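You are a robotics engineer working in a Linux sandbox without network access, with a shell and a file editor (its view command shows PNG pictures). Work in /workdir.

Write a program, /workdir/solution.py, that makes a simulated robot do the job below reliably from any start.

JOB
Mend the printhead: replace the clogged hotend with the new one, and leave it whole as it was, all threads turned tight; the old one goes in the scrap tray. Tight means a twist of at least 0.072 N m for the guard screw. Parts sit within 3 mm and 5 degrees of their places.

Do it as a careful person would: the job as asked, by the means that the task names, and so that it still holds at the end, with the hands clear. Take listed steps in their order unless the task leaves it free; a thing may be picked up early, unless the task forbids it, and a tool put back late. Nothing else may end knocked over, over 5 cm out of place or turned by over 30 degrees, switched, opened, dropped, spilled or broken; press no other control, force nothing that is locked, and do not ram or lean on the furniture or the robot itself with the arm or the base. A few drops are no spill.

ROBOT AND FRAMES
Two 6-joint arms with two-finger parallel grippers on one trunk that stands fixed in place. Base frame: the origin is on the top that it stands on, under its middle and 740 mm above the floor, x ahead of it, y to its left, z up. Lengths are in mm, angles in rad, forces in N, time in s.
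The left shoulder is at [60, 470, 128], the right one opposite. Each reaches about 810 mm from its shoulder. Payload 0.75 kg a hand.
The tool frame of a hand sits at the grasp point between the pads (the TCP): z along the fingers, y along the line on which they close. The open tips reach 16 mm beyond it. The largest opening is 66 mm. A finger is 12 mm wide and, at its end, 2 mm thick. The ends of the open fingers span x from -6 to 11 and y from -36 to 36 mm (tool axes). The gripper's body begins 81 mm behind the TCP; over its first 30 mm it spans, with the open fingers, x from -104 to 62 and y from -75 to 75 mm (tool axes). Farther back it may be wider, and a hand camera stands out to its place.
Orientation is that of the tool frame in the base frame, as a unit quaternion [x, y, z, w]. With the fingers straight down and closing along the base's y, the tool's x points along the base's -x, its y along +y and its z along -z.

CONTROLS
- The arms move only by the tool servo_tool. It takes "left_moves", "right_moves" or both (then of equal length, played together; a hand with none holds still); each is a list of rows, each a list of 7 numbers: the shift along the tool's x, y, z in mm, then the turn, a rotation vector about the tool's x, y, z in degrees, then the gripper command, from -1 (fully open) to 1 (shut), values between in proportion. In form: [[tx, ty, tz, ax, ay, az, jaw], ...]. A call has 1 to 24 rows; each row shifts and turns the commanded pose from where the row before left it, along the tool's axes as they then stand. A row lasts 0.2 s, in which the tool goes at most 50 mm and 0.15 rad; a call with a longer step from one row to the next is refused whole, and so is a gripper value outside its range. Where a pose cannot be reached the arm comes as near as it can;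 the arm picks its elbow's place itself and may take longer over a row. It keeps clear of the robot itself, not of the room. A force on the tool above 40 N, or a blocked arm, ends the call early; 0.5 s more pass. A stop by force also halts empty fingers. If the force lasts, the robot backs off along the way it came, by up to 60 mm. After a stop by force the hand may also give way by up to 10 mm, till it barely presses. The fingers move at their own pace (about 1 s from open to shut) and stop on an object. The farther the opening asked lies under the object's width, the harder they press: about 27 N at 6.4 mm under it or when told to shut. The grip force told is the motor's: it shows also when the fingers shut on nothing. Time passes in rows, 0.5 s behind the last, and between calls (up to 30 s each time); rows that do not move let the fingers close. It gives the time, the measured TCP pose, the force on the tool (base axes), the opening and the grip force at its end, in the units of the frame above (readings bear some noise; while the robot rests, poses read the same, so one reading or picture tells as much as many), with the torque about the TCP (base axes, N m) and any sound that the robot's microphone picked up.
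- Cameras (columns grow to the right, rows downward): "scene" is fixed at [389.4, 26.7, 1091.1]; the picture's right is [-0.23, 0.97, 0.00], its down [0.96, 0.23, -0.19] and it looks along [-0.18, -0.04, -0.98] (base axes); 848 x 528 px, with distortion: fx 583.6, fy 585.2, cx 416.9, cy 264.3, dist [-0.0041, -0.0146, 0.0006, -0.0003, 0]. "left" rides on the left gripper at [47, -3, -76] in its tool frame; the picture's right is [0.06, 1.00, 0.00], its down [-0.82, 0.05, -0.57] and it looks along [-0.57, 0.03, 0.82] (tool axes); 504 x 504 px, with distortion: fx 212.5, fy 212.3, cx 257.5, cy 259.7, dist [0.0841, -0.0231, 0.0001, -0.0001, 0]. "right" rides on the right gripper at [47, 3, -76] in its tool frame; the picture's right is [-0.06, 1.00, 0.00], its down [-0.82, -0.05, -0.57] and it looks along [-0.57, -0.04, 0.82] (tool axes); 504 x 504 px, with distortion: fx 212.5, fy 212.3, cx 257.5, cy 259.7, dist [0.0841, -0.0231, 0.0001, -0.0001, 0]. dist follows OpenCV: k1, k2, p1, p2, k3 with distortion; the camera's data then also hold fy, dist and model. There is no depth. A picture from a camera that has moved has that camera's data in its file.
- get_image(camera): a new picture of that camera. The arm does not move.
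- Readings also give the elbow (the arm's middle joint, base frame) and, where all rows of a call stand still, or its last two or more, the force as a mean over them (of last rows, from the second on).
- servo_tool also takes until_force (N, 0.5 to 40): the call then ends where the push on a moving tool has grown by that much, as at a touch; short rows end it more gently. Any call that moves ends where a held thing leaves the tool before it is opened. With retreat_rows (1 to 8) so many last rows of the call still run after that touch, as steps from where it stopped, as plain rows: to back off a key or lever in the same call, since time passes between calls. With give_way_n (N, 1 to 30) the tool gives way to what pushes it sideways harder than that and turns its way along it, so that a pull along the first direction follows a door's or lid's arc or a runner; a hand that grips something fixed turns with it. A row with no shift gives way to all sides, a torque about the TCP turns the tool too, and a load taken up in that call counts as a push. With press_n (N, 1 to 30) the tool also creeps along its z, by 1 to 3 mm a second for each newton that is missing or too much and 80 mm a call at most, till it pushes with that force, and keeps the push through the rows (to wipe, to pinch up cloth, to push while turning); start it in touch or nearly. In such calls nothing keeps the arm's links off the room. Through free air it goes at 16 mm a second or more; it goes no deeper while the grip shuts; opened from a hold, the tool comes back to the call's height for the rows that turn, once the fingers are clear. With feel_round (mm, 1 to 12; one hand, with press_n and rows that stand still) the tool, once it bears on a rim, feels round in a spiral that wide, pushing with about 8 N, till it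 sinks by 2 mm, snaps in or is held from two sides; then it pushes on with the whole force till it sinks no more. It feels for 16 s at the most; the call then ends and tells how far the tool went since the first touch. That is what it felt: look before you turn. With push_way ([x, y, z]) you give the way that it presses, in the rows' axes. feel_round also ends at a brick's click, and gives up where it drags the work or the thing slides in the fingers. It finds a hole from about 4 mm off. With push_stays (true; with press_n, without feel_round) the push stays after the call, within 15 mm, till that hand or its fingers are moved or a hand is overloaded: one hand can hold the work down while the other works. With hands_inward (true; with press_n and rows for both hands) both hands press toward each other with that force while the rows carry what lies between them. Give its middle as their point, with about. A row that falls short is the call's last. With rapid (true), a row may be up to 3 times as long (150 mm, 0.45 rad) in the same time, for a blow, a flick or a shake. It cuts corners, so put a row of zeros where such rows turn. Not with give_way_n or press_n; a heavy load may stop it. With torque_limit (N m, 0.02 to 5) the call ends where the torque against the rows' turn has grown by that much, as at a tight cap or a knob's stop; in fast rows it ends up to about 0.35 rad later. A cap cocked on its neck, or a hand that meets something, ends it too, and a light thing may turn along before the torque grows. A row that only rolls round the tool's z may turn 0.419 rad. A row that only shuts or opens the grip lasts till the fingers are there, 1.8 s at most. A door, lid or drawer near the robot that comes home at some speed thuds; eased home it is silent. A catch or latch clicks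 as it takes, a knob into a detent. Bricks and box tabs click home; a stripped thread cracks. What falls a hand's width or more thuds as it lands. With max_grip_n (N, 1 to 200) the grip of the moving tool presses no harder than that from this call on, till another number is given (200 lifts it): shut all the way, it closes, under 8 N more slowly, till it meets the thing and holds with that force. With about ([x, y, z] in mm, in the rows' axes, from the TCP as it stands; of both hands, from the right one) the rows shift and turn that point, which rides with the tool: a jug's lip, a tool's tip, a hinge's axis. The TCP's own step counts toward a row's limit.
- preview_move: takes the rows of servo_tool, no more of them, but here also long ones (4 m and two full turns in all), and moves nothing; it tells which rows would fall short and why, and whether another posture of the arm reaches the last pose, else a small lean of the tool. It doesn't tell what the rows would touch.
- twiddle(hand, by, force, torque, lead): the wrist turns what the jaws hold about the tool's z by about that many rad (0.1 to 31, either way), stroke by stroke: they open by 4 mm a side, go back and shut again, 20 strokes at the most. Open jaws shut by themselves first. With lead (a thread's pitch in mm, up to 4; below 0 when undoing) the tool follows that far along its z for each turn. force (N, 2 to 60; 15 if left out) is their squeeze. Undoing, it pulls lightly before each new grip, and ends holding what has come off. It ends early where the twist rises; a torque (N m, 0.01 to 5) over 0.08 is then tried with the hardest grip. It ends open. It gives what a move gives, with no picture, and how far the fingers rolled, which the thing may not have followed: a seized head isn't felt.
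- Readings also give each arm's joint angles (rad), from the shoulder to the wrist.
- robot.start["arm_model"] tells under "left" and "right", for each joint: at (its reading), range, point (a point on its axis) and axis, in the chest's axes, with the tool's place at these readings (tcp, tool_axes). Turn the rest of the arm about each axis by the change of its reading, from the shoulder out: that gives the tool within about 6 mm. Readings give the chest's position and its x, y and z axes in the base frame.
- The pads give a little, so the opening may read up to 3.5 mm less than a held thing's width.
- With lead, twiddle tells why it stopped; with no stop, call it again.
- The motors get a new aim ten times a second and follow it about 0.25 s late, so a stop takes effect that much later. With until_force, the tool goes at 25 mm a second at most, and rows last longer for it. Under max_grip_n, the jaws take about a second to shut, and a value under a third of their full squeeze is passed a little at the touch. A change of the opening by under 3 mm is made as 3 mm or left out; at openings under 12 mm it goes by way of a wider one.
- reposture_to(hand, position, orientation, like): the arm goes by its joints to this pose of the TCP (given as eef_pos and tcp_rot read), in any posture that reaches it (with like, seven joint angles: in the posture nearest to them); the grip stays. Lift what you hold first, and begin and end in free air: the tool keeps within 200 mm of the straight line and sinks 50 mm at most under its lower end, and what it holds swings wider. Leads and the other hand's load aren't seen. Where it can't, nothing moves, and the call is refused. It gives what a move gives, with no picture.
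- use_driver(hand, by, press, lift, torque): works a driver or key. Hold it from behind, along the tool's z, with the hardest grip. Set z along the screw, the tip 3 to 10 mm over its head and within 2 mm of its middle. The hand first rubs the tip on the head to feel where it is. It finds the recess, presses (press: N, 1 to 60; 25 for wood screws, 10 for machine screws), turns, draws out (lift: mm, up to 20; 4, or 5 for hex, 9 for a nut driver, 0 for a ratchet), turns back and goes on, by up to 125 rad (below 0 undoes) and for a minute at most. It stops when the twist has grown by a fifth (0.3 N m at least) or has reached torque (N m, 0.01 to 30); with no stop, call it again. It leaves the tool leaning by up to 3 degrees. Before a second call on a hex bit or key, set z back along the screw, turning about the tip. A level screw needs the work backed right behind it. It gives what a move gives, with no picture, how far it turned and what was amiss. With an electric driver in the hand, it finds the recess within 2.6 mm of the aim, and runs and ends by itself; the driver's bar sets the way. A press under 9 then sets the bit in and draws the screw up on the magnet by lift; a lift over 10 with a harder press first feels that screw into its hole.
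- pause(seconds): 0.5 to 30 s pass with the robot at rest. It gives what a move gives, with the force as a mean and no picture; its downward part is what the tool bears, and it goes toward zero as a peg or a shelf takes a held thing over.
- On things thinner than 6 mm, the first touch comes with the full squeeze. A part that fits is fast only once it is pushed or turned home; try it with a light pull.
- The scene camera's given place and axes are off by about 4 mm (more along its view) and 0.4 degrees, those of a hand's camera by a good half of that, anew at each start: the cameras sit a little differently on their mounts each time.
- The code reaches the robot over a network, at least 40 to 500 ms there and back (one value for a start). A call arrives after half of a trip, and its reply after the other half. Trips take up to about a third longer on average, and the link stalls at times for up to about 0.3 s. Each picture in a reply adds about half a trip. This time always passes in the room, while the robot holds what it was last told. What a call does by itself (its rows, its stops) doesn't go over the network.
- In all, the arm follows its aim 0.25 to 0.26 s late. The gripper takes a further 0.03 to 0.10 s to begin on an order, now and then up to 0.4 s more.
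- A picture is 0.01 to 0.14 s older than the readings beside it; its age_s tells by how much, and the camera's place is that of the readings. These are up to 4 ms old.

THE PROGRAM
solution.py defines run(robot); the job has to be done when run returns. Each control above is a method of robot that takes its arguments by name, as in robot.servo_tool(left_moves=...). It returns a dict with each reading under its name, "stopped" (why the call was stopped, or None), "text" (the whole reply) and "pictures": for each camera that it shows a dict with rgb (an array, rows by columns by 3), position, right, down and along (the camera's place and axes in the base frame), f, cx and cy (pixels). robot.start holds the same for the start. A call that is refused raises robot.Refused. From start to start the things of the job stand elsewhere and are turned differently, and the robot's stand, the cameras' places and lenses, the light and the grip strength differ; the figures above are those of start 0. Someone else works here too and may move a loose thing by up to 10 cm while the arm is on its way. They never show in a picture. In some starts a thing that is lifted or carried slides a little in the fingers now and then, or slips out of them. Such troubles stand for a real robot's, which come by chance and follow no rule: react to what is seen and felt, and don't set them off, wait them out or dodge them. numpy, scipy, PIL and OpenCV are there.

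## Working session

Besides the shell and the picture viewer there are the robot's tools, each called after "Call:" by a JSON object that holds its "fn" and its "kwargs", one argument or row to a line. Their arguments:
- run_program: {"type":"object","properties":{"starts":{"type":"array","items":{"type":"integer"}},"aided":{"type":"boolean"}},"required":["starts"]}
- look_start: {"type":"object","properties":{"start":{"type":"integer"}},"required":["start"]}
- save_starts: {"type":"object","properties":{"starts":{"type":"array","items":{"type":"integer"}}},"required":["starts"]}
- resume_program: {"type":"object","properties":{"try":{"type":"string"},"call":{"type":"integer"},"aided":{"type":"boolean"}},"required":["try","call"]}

Start 0 reads:
clock: 0.0
left_eef_pos: [394.2, 469.6, 201.8]
left_tcp_rot: [-0.001, 1.0, 0.0, -0.01]
left_contact_force: [0.2, -0.3, 0.7]
left_ft_torque: [0.02, -0.01, -0.01]
left_opening: 65.9
left_gripper_force: 0.1
left_joint angles: [0.002, -0.066, 0.0, 1.735, 0.0, 1.492, 0.003]
left_elbow: [100.1, 470.0, 431.1]
right_eef_pos: [314.0, -400.5, 327.1]
right_tcp_rot: [0.0, 1.0, -0.003, -0.009]
right_contact_force: [-0.6, 0.4, 0.6]
right_ft_torque: [0.02, -0.05, 0.01]
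right_opening: 65.9
right_gripper_force: 0.0
right_joint angles: [0.267, -0.255, 0.0, 1.51, 0.0, 1.906, 0.267]
right_elbow: [43.0, -475.0, 433.0]
chest position: [-0.0, 0.1, 127.9]
chest axes: [[1.0, 0.0, 0.0], [0.0, 1.0, 0.0], [0.0, 0.0, 1.0]]
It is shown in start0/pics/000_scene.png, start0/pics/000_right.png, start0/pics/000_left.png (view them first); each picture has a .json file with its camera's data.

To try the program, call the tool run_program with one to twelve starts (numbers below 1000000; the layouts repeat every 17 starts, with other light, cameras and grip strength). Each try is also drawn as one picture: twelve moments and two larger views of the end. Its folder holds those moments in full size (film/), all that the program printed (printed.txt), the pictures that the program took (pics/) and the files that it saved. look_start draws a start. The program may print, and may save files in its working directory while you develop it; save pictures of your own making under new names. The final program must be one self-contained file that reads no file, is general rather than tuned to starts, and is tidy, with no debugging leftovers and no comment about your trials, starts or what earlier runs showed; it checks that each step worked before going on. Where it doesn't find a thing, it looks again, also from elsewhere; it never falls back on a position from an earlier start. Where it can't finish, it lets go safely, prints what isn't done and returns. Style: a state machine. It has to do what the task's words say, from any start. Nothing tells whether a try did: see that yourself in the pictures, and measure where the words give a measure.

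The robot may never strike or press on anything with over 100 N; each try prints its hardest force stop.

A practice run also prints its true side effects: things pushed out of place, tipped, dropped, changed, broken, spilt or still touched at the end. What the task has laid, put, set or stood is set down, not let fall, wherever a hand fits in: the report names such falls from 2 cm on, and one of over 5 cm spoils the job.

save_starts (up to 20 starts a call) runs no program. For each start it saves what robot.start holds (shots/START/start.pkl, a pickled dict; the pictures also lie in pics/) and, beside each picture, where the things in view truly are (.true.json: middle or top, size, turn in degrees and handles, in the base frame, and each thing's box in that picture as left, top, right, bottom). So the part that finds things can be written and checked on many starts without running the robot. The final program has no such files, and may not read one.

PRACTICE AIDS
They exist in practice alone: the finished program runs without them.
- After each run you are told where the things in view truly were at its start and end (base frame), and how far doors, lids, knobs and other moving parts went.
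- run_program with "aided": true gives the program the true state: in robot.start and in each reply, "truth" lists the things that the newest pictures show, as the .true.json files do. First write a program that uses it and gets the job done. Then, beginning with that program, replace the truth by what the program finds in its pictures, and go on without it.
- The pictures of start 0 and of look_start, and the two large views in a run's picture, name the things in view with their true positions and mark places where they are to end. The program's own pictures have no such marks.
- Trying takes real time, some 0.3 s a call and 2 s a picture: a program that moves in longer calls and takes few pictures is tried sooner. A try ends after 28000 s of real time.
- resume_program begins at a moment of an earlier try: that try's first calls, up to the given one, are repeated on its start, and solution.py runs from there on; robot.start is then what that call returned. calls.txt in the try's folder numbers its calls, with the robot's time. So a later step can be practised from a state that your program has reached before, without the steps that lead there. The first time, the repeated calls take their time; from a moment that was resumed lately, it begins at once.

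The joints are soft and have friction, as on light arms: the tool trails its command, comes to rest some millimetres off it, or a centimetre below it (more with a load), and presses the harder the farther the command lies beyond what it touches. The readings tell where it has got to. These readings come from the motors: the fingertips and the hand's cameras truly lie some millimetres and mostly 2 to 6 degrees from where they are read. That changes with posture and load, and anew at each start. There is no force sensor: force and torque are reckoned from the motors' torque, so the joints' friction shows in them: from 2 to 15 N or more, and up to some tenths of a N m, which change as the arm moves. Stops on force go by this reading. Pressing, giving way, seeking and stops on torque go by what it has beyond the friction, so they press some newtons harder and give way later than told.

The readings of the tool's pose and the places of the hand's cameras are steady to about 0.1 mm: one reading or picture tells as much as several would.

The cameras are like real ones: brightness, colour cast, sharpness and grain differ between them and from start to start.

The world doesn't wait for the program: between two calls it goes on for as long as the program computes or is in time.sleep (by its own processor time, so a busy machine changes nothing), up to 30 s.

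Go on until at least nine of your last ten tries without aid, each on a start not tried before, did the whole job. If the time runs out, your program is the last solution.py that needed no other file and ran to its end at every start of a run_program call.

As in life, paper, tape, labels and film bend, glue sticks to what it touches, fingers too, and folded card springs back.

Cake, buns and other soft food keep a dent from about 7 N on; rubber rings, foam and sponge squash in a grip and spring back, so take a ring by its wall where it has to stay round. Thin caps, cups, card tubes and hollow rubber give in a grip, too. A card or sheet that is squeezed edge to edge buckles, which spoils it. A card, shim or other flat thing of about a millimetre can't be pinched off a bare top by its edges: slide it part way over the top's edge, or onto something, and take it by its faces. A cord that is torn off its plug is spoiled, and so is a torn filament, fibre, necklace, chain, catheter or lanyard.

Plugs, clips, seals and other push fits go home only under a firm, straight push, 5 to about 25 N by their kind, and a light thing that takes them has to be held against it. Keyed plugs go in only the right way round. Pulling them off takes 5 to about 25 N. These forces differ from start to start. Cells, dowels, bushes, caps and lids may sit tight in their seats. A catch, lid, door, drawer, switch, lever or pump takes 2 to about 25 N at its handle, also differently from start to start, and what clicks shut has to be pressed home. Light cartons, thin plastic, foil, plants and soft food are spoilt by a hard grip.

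```bash
cd /workdir; ls -laR . | head -50; cat start0/pics/*.json; nproc; free -g; python3 -V
```

```text
.:
total 16
drwxr-xr-x  4 agent agent 4096 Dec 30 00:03 .
drwxr-xr-x 22 root  root  4096 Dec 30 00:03 ..
drwxr-xr-x  2 agent agent 4096 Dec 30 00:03 pics
drwxr-xr-x  3 agent agent 4096 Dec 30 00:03 start0

./pics:
total 8
drwxr-xr-x 2 agent agent 4096 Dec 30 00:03 .
drwxr-xr-x 4 agent agent 4096 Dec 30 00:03 ..

./start0:
total 12
drwxr-xr-x 3 agent agent 4096 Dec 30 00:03 .
drwxr-xr-x 4 agent agent 4096 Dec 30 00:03 ..
drwxr-xr-x 2 agent agent 4096 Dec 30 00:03 pics

./start0/pics:
total 1160
drwxr-xr-x 2 agent agent   4096 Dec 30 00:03 .
drwxr-xr-x 3 agent agent   4096 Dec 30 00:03 ..
-rw-r--r-- 1 agent agent    271 Jan  1  1970 000_left.json
-rw-r--r-- 1 agent agent 354454 Jan  1  1970 000_left.png
-rw-r--r-- 1 agent agent    275 Jan  1  1970 000_right.json
-rw-r--r-- 1 agent agent 285824 Jan  1  1970 000_right.png
-rw-r--r-- 1 agent agent    273 Jan  1  1970 000_scene.json
-rw-r--r-- 1 agent agent 522584 Jan  1  1970 000_scene.png
{"position": [349.2, 466.0, 278.0], "right": [-0.0628, 0.998, 0.0013], "down": [0.8283, 0.0514, 0.558], "along": [0.5569, 0.036, -0.8299], "f": 212.5, "cx": 257.5, "cy": 259.7, "fy": 212.3, "dist": [0.0841, -0.0231, 0.0001, -0.0001, 0], "model": "radial", "age_s": 0.048}{"position": [268.6, -396.5, 403.1], "right": [0.0589, 0.9982, -0.0072], "down": [0.8273, -0.0448, 0.56], "along": [0.5587, -0.0389, -0.8285], "f": 212.5, "cx": 257.5, "cy": 259.7, "fy": 212.3, "dist": [0.0841, -0.0231, 0.0001, -0.0001, 0], "model": "radial", "age_s": 0.038}{"position": [389.4, 26.7, 1091.1], "right": [-0.232, 0.9727, 0.0], "down": [0.9552, 0.2279, -0.1889], "along": [-0.1837, -0.0438, -0.982], "f": 583.6, "cx": 416.9, "cy": 264.3, "fy": 585.2, "dist":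 [-0.0041, -0.0146, 0.0006, -0.0003, 0], "model": "radial", "age_s": 0.038}2
               total        used        free      shared  buff/cache   available
Mem:               3           0           3           0           0           3
Swap:              0           0           0
Python 3.13.15
```

View /workdir/start0/pics/000_scene.png

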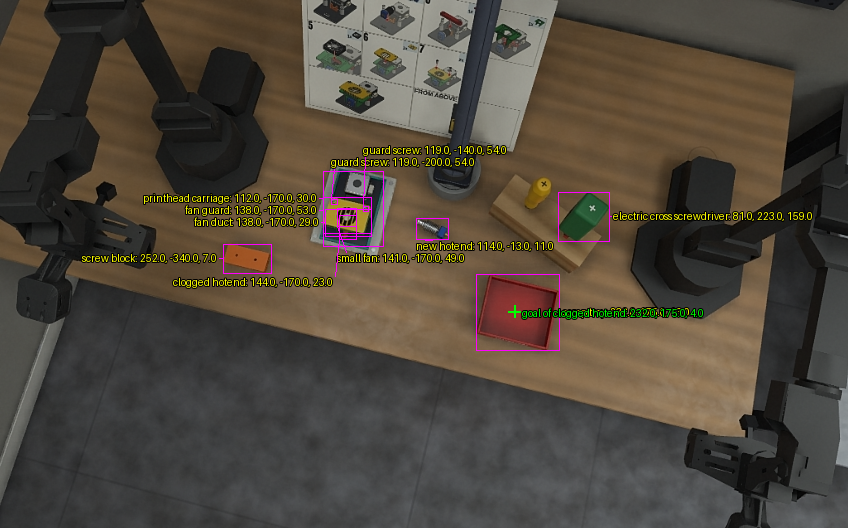

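View /workdir/start0/pics/000_right.png

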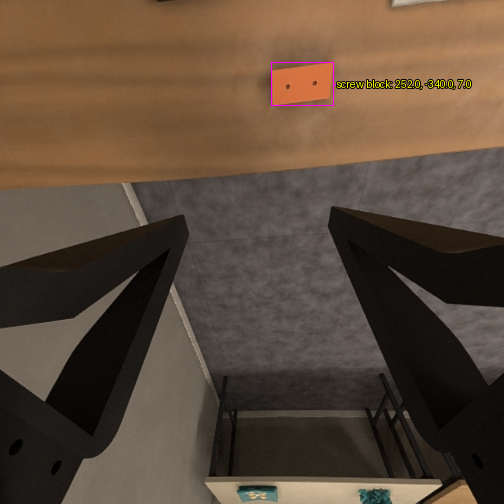

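View /workdir/start0/pics/000_left.png

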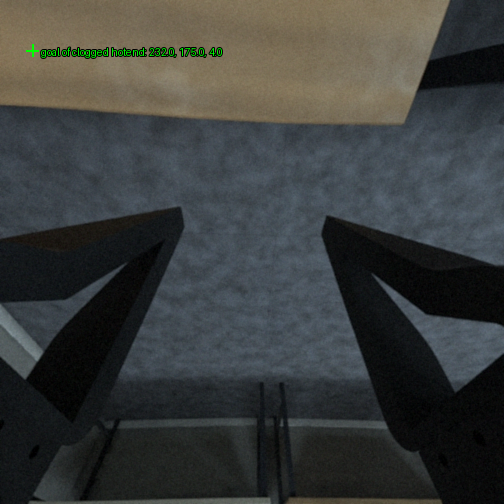

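Call:
{"fn": "save_starts", "kwargs": {
  "starts": [0,1,2,3,4,5,6,7,8,9,10,11,12,13,14,15,16]
}}

```text
shots/0: start.pkl, pics/000_scene.true.json, pics/000_right.true.json, pics/000_left.true.json
shots/1: start.pkl, pics/000_scene.true.json, pics/000_right.true.json, pics/000_left.true.json
shots/2: start.pkl, pics/000_scene.true.json, pics/000_right.true.json, pics/000_left.true.json
shots/3: start.pkl, pics/000_scene.true.json, pics/000_right.true.json, pics/000_left.true.json
shots/4: start.pkl, pics/000_scene.true.json, pics/000_right.true.json, pics/000_left.true.json
shots/5: start.pkl, pics/000_scene.true.json, pics/000_right.true.json, pics/000_left.true.json
shots/6: start.pkl, pics/000_scene.true.json, pics/000_right.true.json, pics/000_left.true.json
shots/7: start.pkl, pics/000_scene.true.json, pics/000_right.true.json, pics/000_left.true.json
shots/8: start.pkl, pics/000_scene.true.json, pics/000_right.true.json, pics/000_left.true.json
shots/9: start.pkl, pics/000_scene.true.json, pics/000_right.true.json, pics/000_left.true.json
shots/10: start.pkl, pics/000_scene.true.json, pics/000_right.true.json, pics/000_left.true.json
shots/11: start.pkl, pics/000_scene.true.json, pics/000_right.true.json, pics/000_left.true.json
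shots/12: start.pkl, pics/000_scene.true.json, pics/000_right.true.json, pics/000_left.true.json
shots/13: start.pkl, pics/000_scene.true.json, pics/000_right.true.json, pics/000_left.true.json
shots/14: start.pkl, pics/000_scene.true.json, pics/000_right.true.json, pics/000_left.true.json
shots/15: start.pkl, pics/000_scene.true.json, pics/000_right.true.json, pics/000_left.true.json
shots/16: start.pkl, pics/000_scene.true.json, pics/000_right.true.json, pics/000_left.true.json
```

```bash
cd /workdir; ls -R shots | head -40; ls pics | head; cat shots/0/*.true.json shots/0/pics/*.true.json
```

```text
shots:
0
1
10
11
12
13
14
15
16
2
3
4
5
6
7
8
9

shots/0:
pics
start.pkl

shots/0/pics:
000_left.json
000_left.png
000_left.true.json
000_right.json
000_right.png
000_right.true.json
000_scene.json
000_scene.png
000_scene.true.json

shots/1:
pics
start.pkl

shots/1/pics:
000_left.json
{"time_s": 0.0, "things": [{"name": "new hotend", "centre": [114.0, -13.0, 11.0], "size": [22.0, 64.0, 22.0], "yaw": 167.0, "tilt": 0, "foot_top_z": [0.0, 22.0]}, {"name": "fan duct", "centre": [138.0, -170.0, 29.0], "size": [76.0, 52.0, 38.0], "yaw": 90.0, "tilt": 0, "foot_top_z": [10.0, 48.0]}, {"name": "small fan", "centre": [141.0, -170.0, 49.0], "size": [40.0, 40.0, 10.0], "yaw": 90.0, "tilt": 0, "foot_top_z": [44.0, 54.0]}, {"name": "fan guard", "centre": [138.0, -170.0, 53.0], "size": [76.0, 52.0, 7.0], "yaw": 90.0, "tilt": 0, "foot_top_z": [50.0, 57.0]}, {"name": "guard screw", "centre": [119.0, -200.0, 54.0], "size": [9.0, 9.0, 14.0], "yaw": 90.0, "tilt": 0, "foot_top_z": [47.0, 61.0]}, {"name": "guard screw", "centre": [119.0, -140.0, 54.0], "size": [9.0, 9.0, 14.0], "yaw": 90.0, "tilt": 0, "foot_top_z": [47.0, 61.0]}, {"name": "clogged hotend", "centre": [144.0, -170.0, 23.0], "size":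 [22.0, 64.0, 22.0], "yaw": 90.0, "tilt": 0, "foot_top_z": [12.0, 34.0]}, {"name": "scrap tray", "top": [232.0, 175.0, 4.0], "size": [120.0, 100.0], "yaw": 90.0}, {"name": "screw block", "centre": [252.0, -340.0, 7.0], "size": [80.0, 36.0, 14.0], "yaw": 90.0, "tilt": 0, "foot_top_z": [0.0, 14.0]}, {"name": "scrap tray", "centre": [232.0, 175.0, 13.0], "size": [130.0, 110.0, 26.0], "yaw": 90.0, "tilt": 0, "foot_top_z": [0.0, 26.0]}, {"name": "electric cross screwdriver", "centre": [81.0, 223.0, 159.0], "size": [42.0, 42.0, 134.0], "yaw": 66.0, "tilt": 0, "foot_top_z": [92.0, 226.0]}, {"name": "printhead carriage", "centre": [112.0, -170.0, 30.0], "size": [84.0, 132.0, 48.0], "yaw": 90.0, "tilt": 0, "foot_top_z": [6.0, 54.0]}]}{"time_s": 0.0, "things": [{"name": "new hotend", "centre": [114.0, -13.0, 11.0], "size": [22.0, 64.0, 22.0], "yaw": 167.0, "tilt": 0, "foot_top_z": [0.0, 22.0]}, {"name": "fan duct", "centre": [138.0, -170.0, 29.0], "size": [76.0, 52.0, 38.0], "yaw": 90.0, "tilt": 0, "foot_top_z": [10.0, 48.0]}, {"name": "small fan", "centre": [141.0, -170.0, 49.0], "size": [40.0, 40.0, 10.0], "yaw": 90.0, "tilt": 0, "foot_top_z": [44.0, 54.0]}, {"name": "fan guard", "centre": [138.0, -170.0, 53.0], "size": [76.0, 52.0, 7.0], "yaw": 90.0, "tilt": 0, "foot_top_z": [50.0, 57.0]}, {"name": "guard screw", "centre": [119.0, -200.0, 54.0], "size": [9.0, 9.0, 14.0], "yaw": 90.0, "tilt": 0, "foot_top_z": [47.0, 61.0]}, {"name": "guard screw", "centre": [119.0, -140.0, 54.0], "size": [9.0, 9.0, 14.0], "yaw": 90.0, "tilt": 0, "foot_top_z": [47.0, 61.0]}, {"name": "clogged hotend", "centre": [144.0, -170.0, 23.0], "size": [22.0, 64.0, 22.0], "yaw": 90.0, "tilt": 0, "foot_top_z": [12.0, 34.0]}, {"name": "scrap tray", "top": [232.0, 175.0, 4.0], "size": [120.0, 100.0], "yaw": 90.0},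 {"name": "screw block", "centre": [252.0, -340.0, 7.0], "size": [80.0, 36.0, 14.0], "yaw": 90.0, "tilt": 0, "foot_top_z": [0.0, 14.0], "box": [271, 62, 333, 105]}, {"name": "scrap tray", "centre": [232.0, 175.0, 13.0], "size": [130.0, 110.0, 26.0], "yaw": 90.0, "tilt": 0, "foot_top_z": [0.0, 26.0]}, {"name": "electric cross screwdriver", "centre": [81.0, 223.0, 159.0], "size": [42.0, 42.0, 134.0], "yaw": 66.0, "tilt": 0, "foot_top_z": [92.0, 226.0]}, {"name": "printhead carriage", "centre": [112.0, -170.0, 30.0], "size": [84.0, 132.0, 48.0], "yaw": 90.0, "tilt": 0, "foot_top_z": [6.0, 54.0]}]}{"time_s": 0.0, "things": [{"name": "new hotend", "centre": [114.0, -13.0, 11.0], "size": [22.0, 64.0, 22.0], "yaw": 167.0, "tilt": 0, "foot_top_z": [0.0, 22.0], "box": [416, 218, 448, 239]}, {"name": "fan duct", "centre": [138.0, -170.0, 29.0], "size": [76.0, 52.0, 38.0], "yaw": 90.0, "tilt": 0, "foot_top_z": [10.0, 48.0], "box": [325, 209, 371, 236]}, {"name": "small fan", "centre": [141.0, -170.0, 49.0], "size": [40.0, 40.0, 10.0], "yaw": 90.0, "tilt": 0, "foot_top_z": [44.0, 54.0], "box": [337, 208, 356, 226]}, {"name": "fan guard", "centre": [138.0, -170.0, 53.0], "size": [76.0, 52.0, 7.0], "yaw": 90.0, "tilt": 0, "foot_top_z": [50.0, 57.0], "box": [323, 197, 371, 233]}, {"name": "guard screw", "centre": [119.0, -200.0, 54.0], "size": [9.0, 9.0, 14.0], "yaw": 90.0, "tilt": 0, "foot_top_z": [47.0, 61.0], "box": [331, 199, 337, 204]}, {"name": "guard screw", "centre": [119.0, -140.0, 54.0], "size": [9.0, 9.0, 14.0], "yaw": 90.0, "tilt": 0, "foot_top_z": [47.0, 61.0], "box": [363, 206, 368, 211]}, {"name": "clogged hotend", "centre": [144.0, -170.0, 23.0], "size": [22.0, 64.0, 22.0], "yaw": 90.0, "tilt": 0, "foot_top_z": [12.0, 34.0], "box": [339, 215, 356, 239]}, {"name": "scrap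 tray", "top": [232.0, 175.0, 4.0], "size": [120.0, 100.0], "yaw": 90.0}, {"name": "screw block", "centre": [252.0, -340.0, 7.0], "size": [80.0, 36.0, 14.0], "yaw": 90.0, "tilt": 0, "foot_top_z": [0.0, 14.0], "box": [223, 244, 271, 273]}, {"name": "scrap tray", "centre": [232.0, 175.0, 13.0], "size": [130.0, 110.0, 26.0], "yaw": 90.0, "tilt": 0, "foot_top_z": [0.0, 26.0], "box": [476, 274, 559, 350]}, {"name": "electric cross screwdriver", "centre": [81.0, 223.0, 159.0], "size": [42.0, 42.0, 134.0], "yaw": 66.0, "tilt": 0, "foot_top_z": [92.0, 226.0], "box": [558, 192, 609, 241]}, {"name": "printhead carriage", "centre": [112.0, -170.0, 30.0], "size": [84.0, 132.0, 48.0], "yaw": 90.0, "tilt": 0, "foot_top_z": [6.0, 54.0], "box": [323, 171, 383, 246]}]}cat: 'shots/0/*.true.json': No such file or directory
```

```bash
cd /workdir; cat > show.py <<'E'
import pickle,json,sys
import numpy as np
for s in range(17):
    t=json.load(open(f'shots/{s}/pics/000_scene.true.json'))['things']
    c=json.load(open(f'shots/{s}/pics/000_scene.json'))
    print('---',s,c['position'],c['right'],c['f'])
    for x in t:
        if 'centre' in x: print('   ',x['name'],x['centre'],x['size'],x['yaw'],x['foot_top_z'])
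d=pickle.load(open('shots/0/start.pkl','rb'))
for k,v in d.items():
    if k!='pictures': print(k,v)
print({k:{a:(b if a!='rgb' else b.shape) for a,b in v.items()} for k,v in d['pictures'].items()})
E
python3 show.py
python3 -c "
from PIL import Image
ims=[Image.open(f'shots/{s}/pics/000_scene.png') for s in range(17)]
for k in range(3):
    W=Image.new('RGB',(848*2,528*3))
    for i,im in enumerate(ims[k*6:k*6+6]): W.paste(im,((i%2)*848,(i//2)*528))
    W.save(f'/tmp/m{k}.png')
"
```

```text
--- 0 [389.4, 26.7, 1091.1] [-0.232, 0.9727, 0.0] 583.6
    new hotend [114.0, -13.0, 11.0] [22.0, 64.0, 22.0] 167.0 [0.0, 22.0]
    fan duct [138.0, -170.0, 29.0] [76.0, 52.0, 38.0] 90.0 [10.0, 48.0]
    small fan [141.0, -170.0, 49.0] [40.0, 40.0, 10.0] 90.0 [44.0, 54.0]
    fan guard [138.0, -170.0, 53.0] [76.0, 52.0, 7.0] 90.0 [50.0, 57.0]
    guard screw [119.0, -200.0, 54.0] [9.0, 9.0, 14.0] 90.0 [47.0, 61.0]
    guard screw [119.0, -140.0, 54.0] [9.0, 9.0, 14.0] 90.0 [47.0, 61.0]
    clogged hotend [144.0, -170.0, 23.0] [22.0, 64.0, 22.0] 90.0 [12.0, 34.0]
    screw block [252.0, -340.0, 7.0] [80.0, 36.0, 14.0] 90.0 [0.0, 14.0]
    scrap tray [232.0, 175.0, 13.0] [130.0, 110.0, 26.0] 90.0 [0.0, 26.0]
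    electric cross screwdriver [81.0, 223.0, 159.0] [42.0, 42.0, 134.0] 66.0 [92.0, 226.0]
    printhead carriage [112.0, -170.0, 30.0] [84.0, 132.0, 48.0] 90.0 [6.0, 54.0]
--- 1 [-756.3, 588.1, 827.6] [-0.6058, -0.7956, 0.0] 711.2
    new hotend [149.0, -201.0, 11.0] [22.0, 64.0, 22.0] -4.0 [0.0, 22.0]
    fan duct [112.0, 120.0, 29.0] [76.0, 52.0, 38.0] -90.0 [10.0, 48.0]
    small fan [109.0, 120.0, 49.0] [40.0, 40.0, 10.0] -90.0 [44.0, 54.0]
    fan guard [112.0, 120.0, 53.0] [76.0, 52.0, 7.0] -90.0 [50.0, 57.0]
    guard screw [131.0, 150.0, 54.0] [9.0, 9.0, 14.0] -90.0 [47.0, 61.0]
    clogged hotend [106.0, 120.0, 23.0] [22.0, 64.0, 22.0] -90.0 [12.0, 34.0]
    cross screwdriver [296.0, -169.0, 101.0] [32.0, 28.0, 190.0] -103.0 [6.0, 196.0]
    electric cross screwdriver [277.0, -250.0, 159.0] [42.0, 42.0, 134.0] -103.0 [92.0, 226.0]
    leaflet [435.0, 142.0, 133.0] [420.0, 193.0, 265.0] -81.0 [0.0, 265.0]Traceback (most recent call last):
  File "/workdir/show.py", line 8, in <module>
    if 'centre' in x: print('   ',x['name'],x['centre'],x['size'],x['yaw'],x['foot_top_z'])
                                                        ~^^^^^^^^
KeyError: 'size'
```

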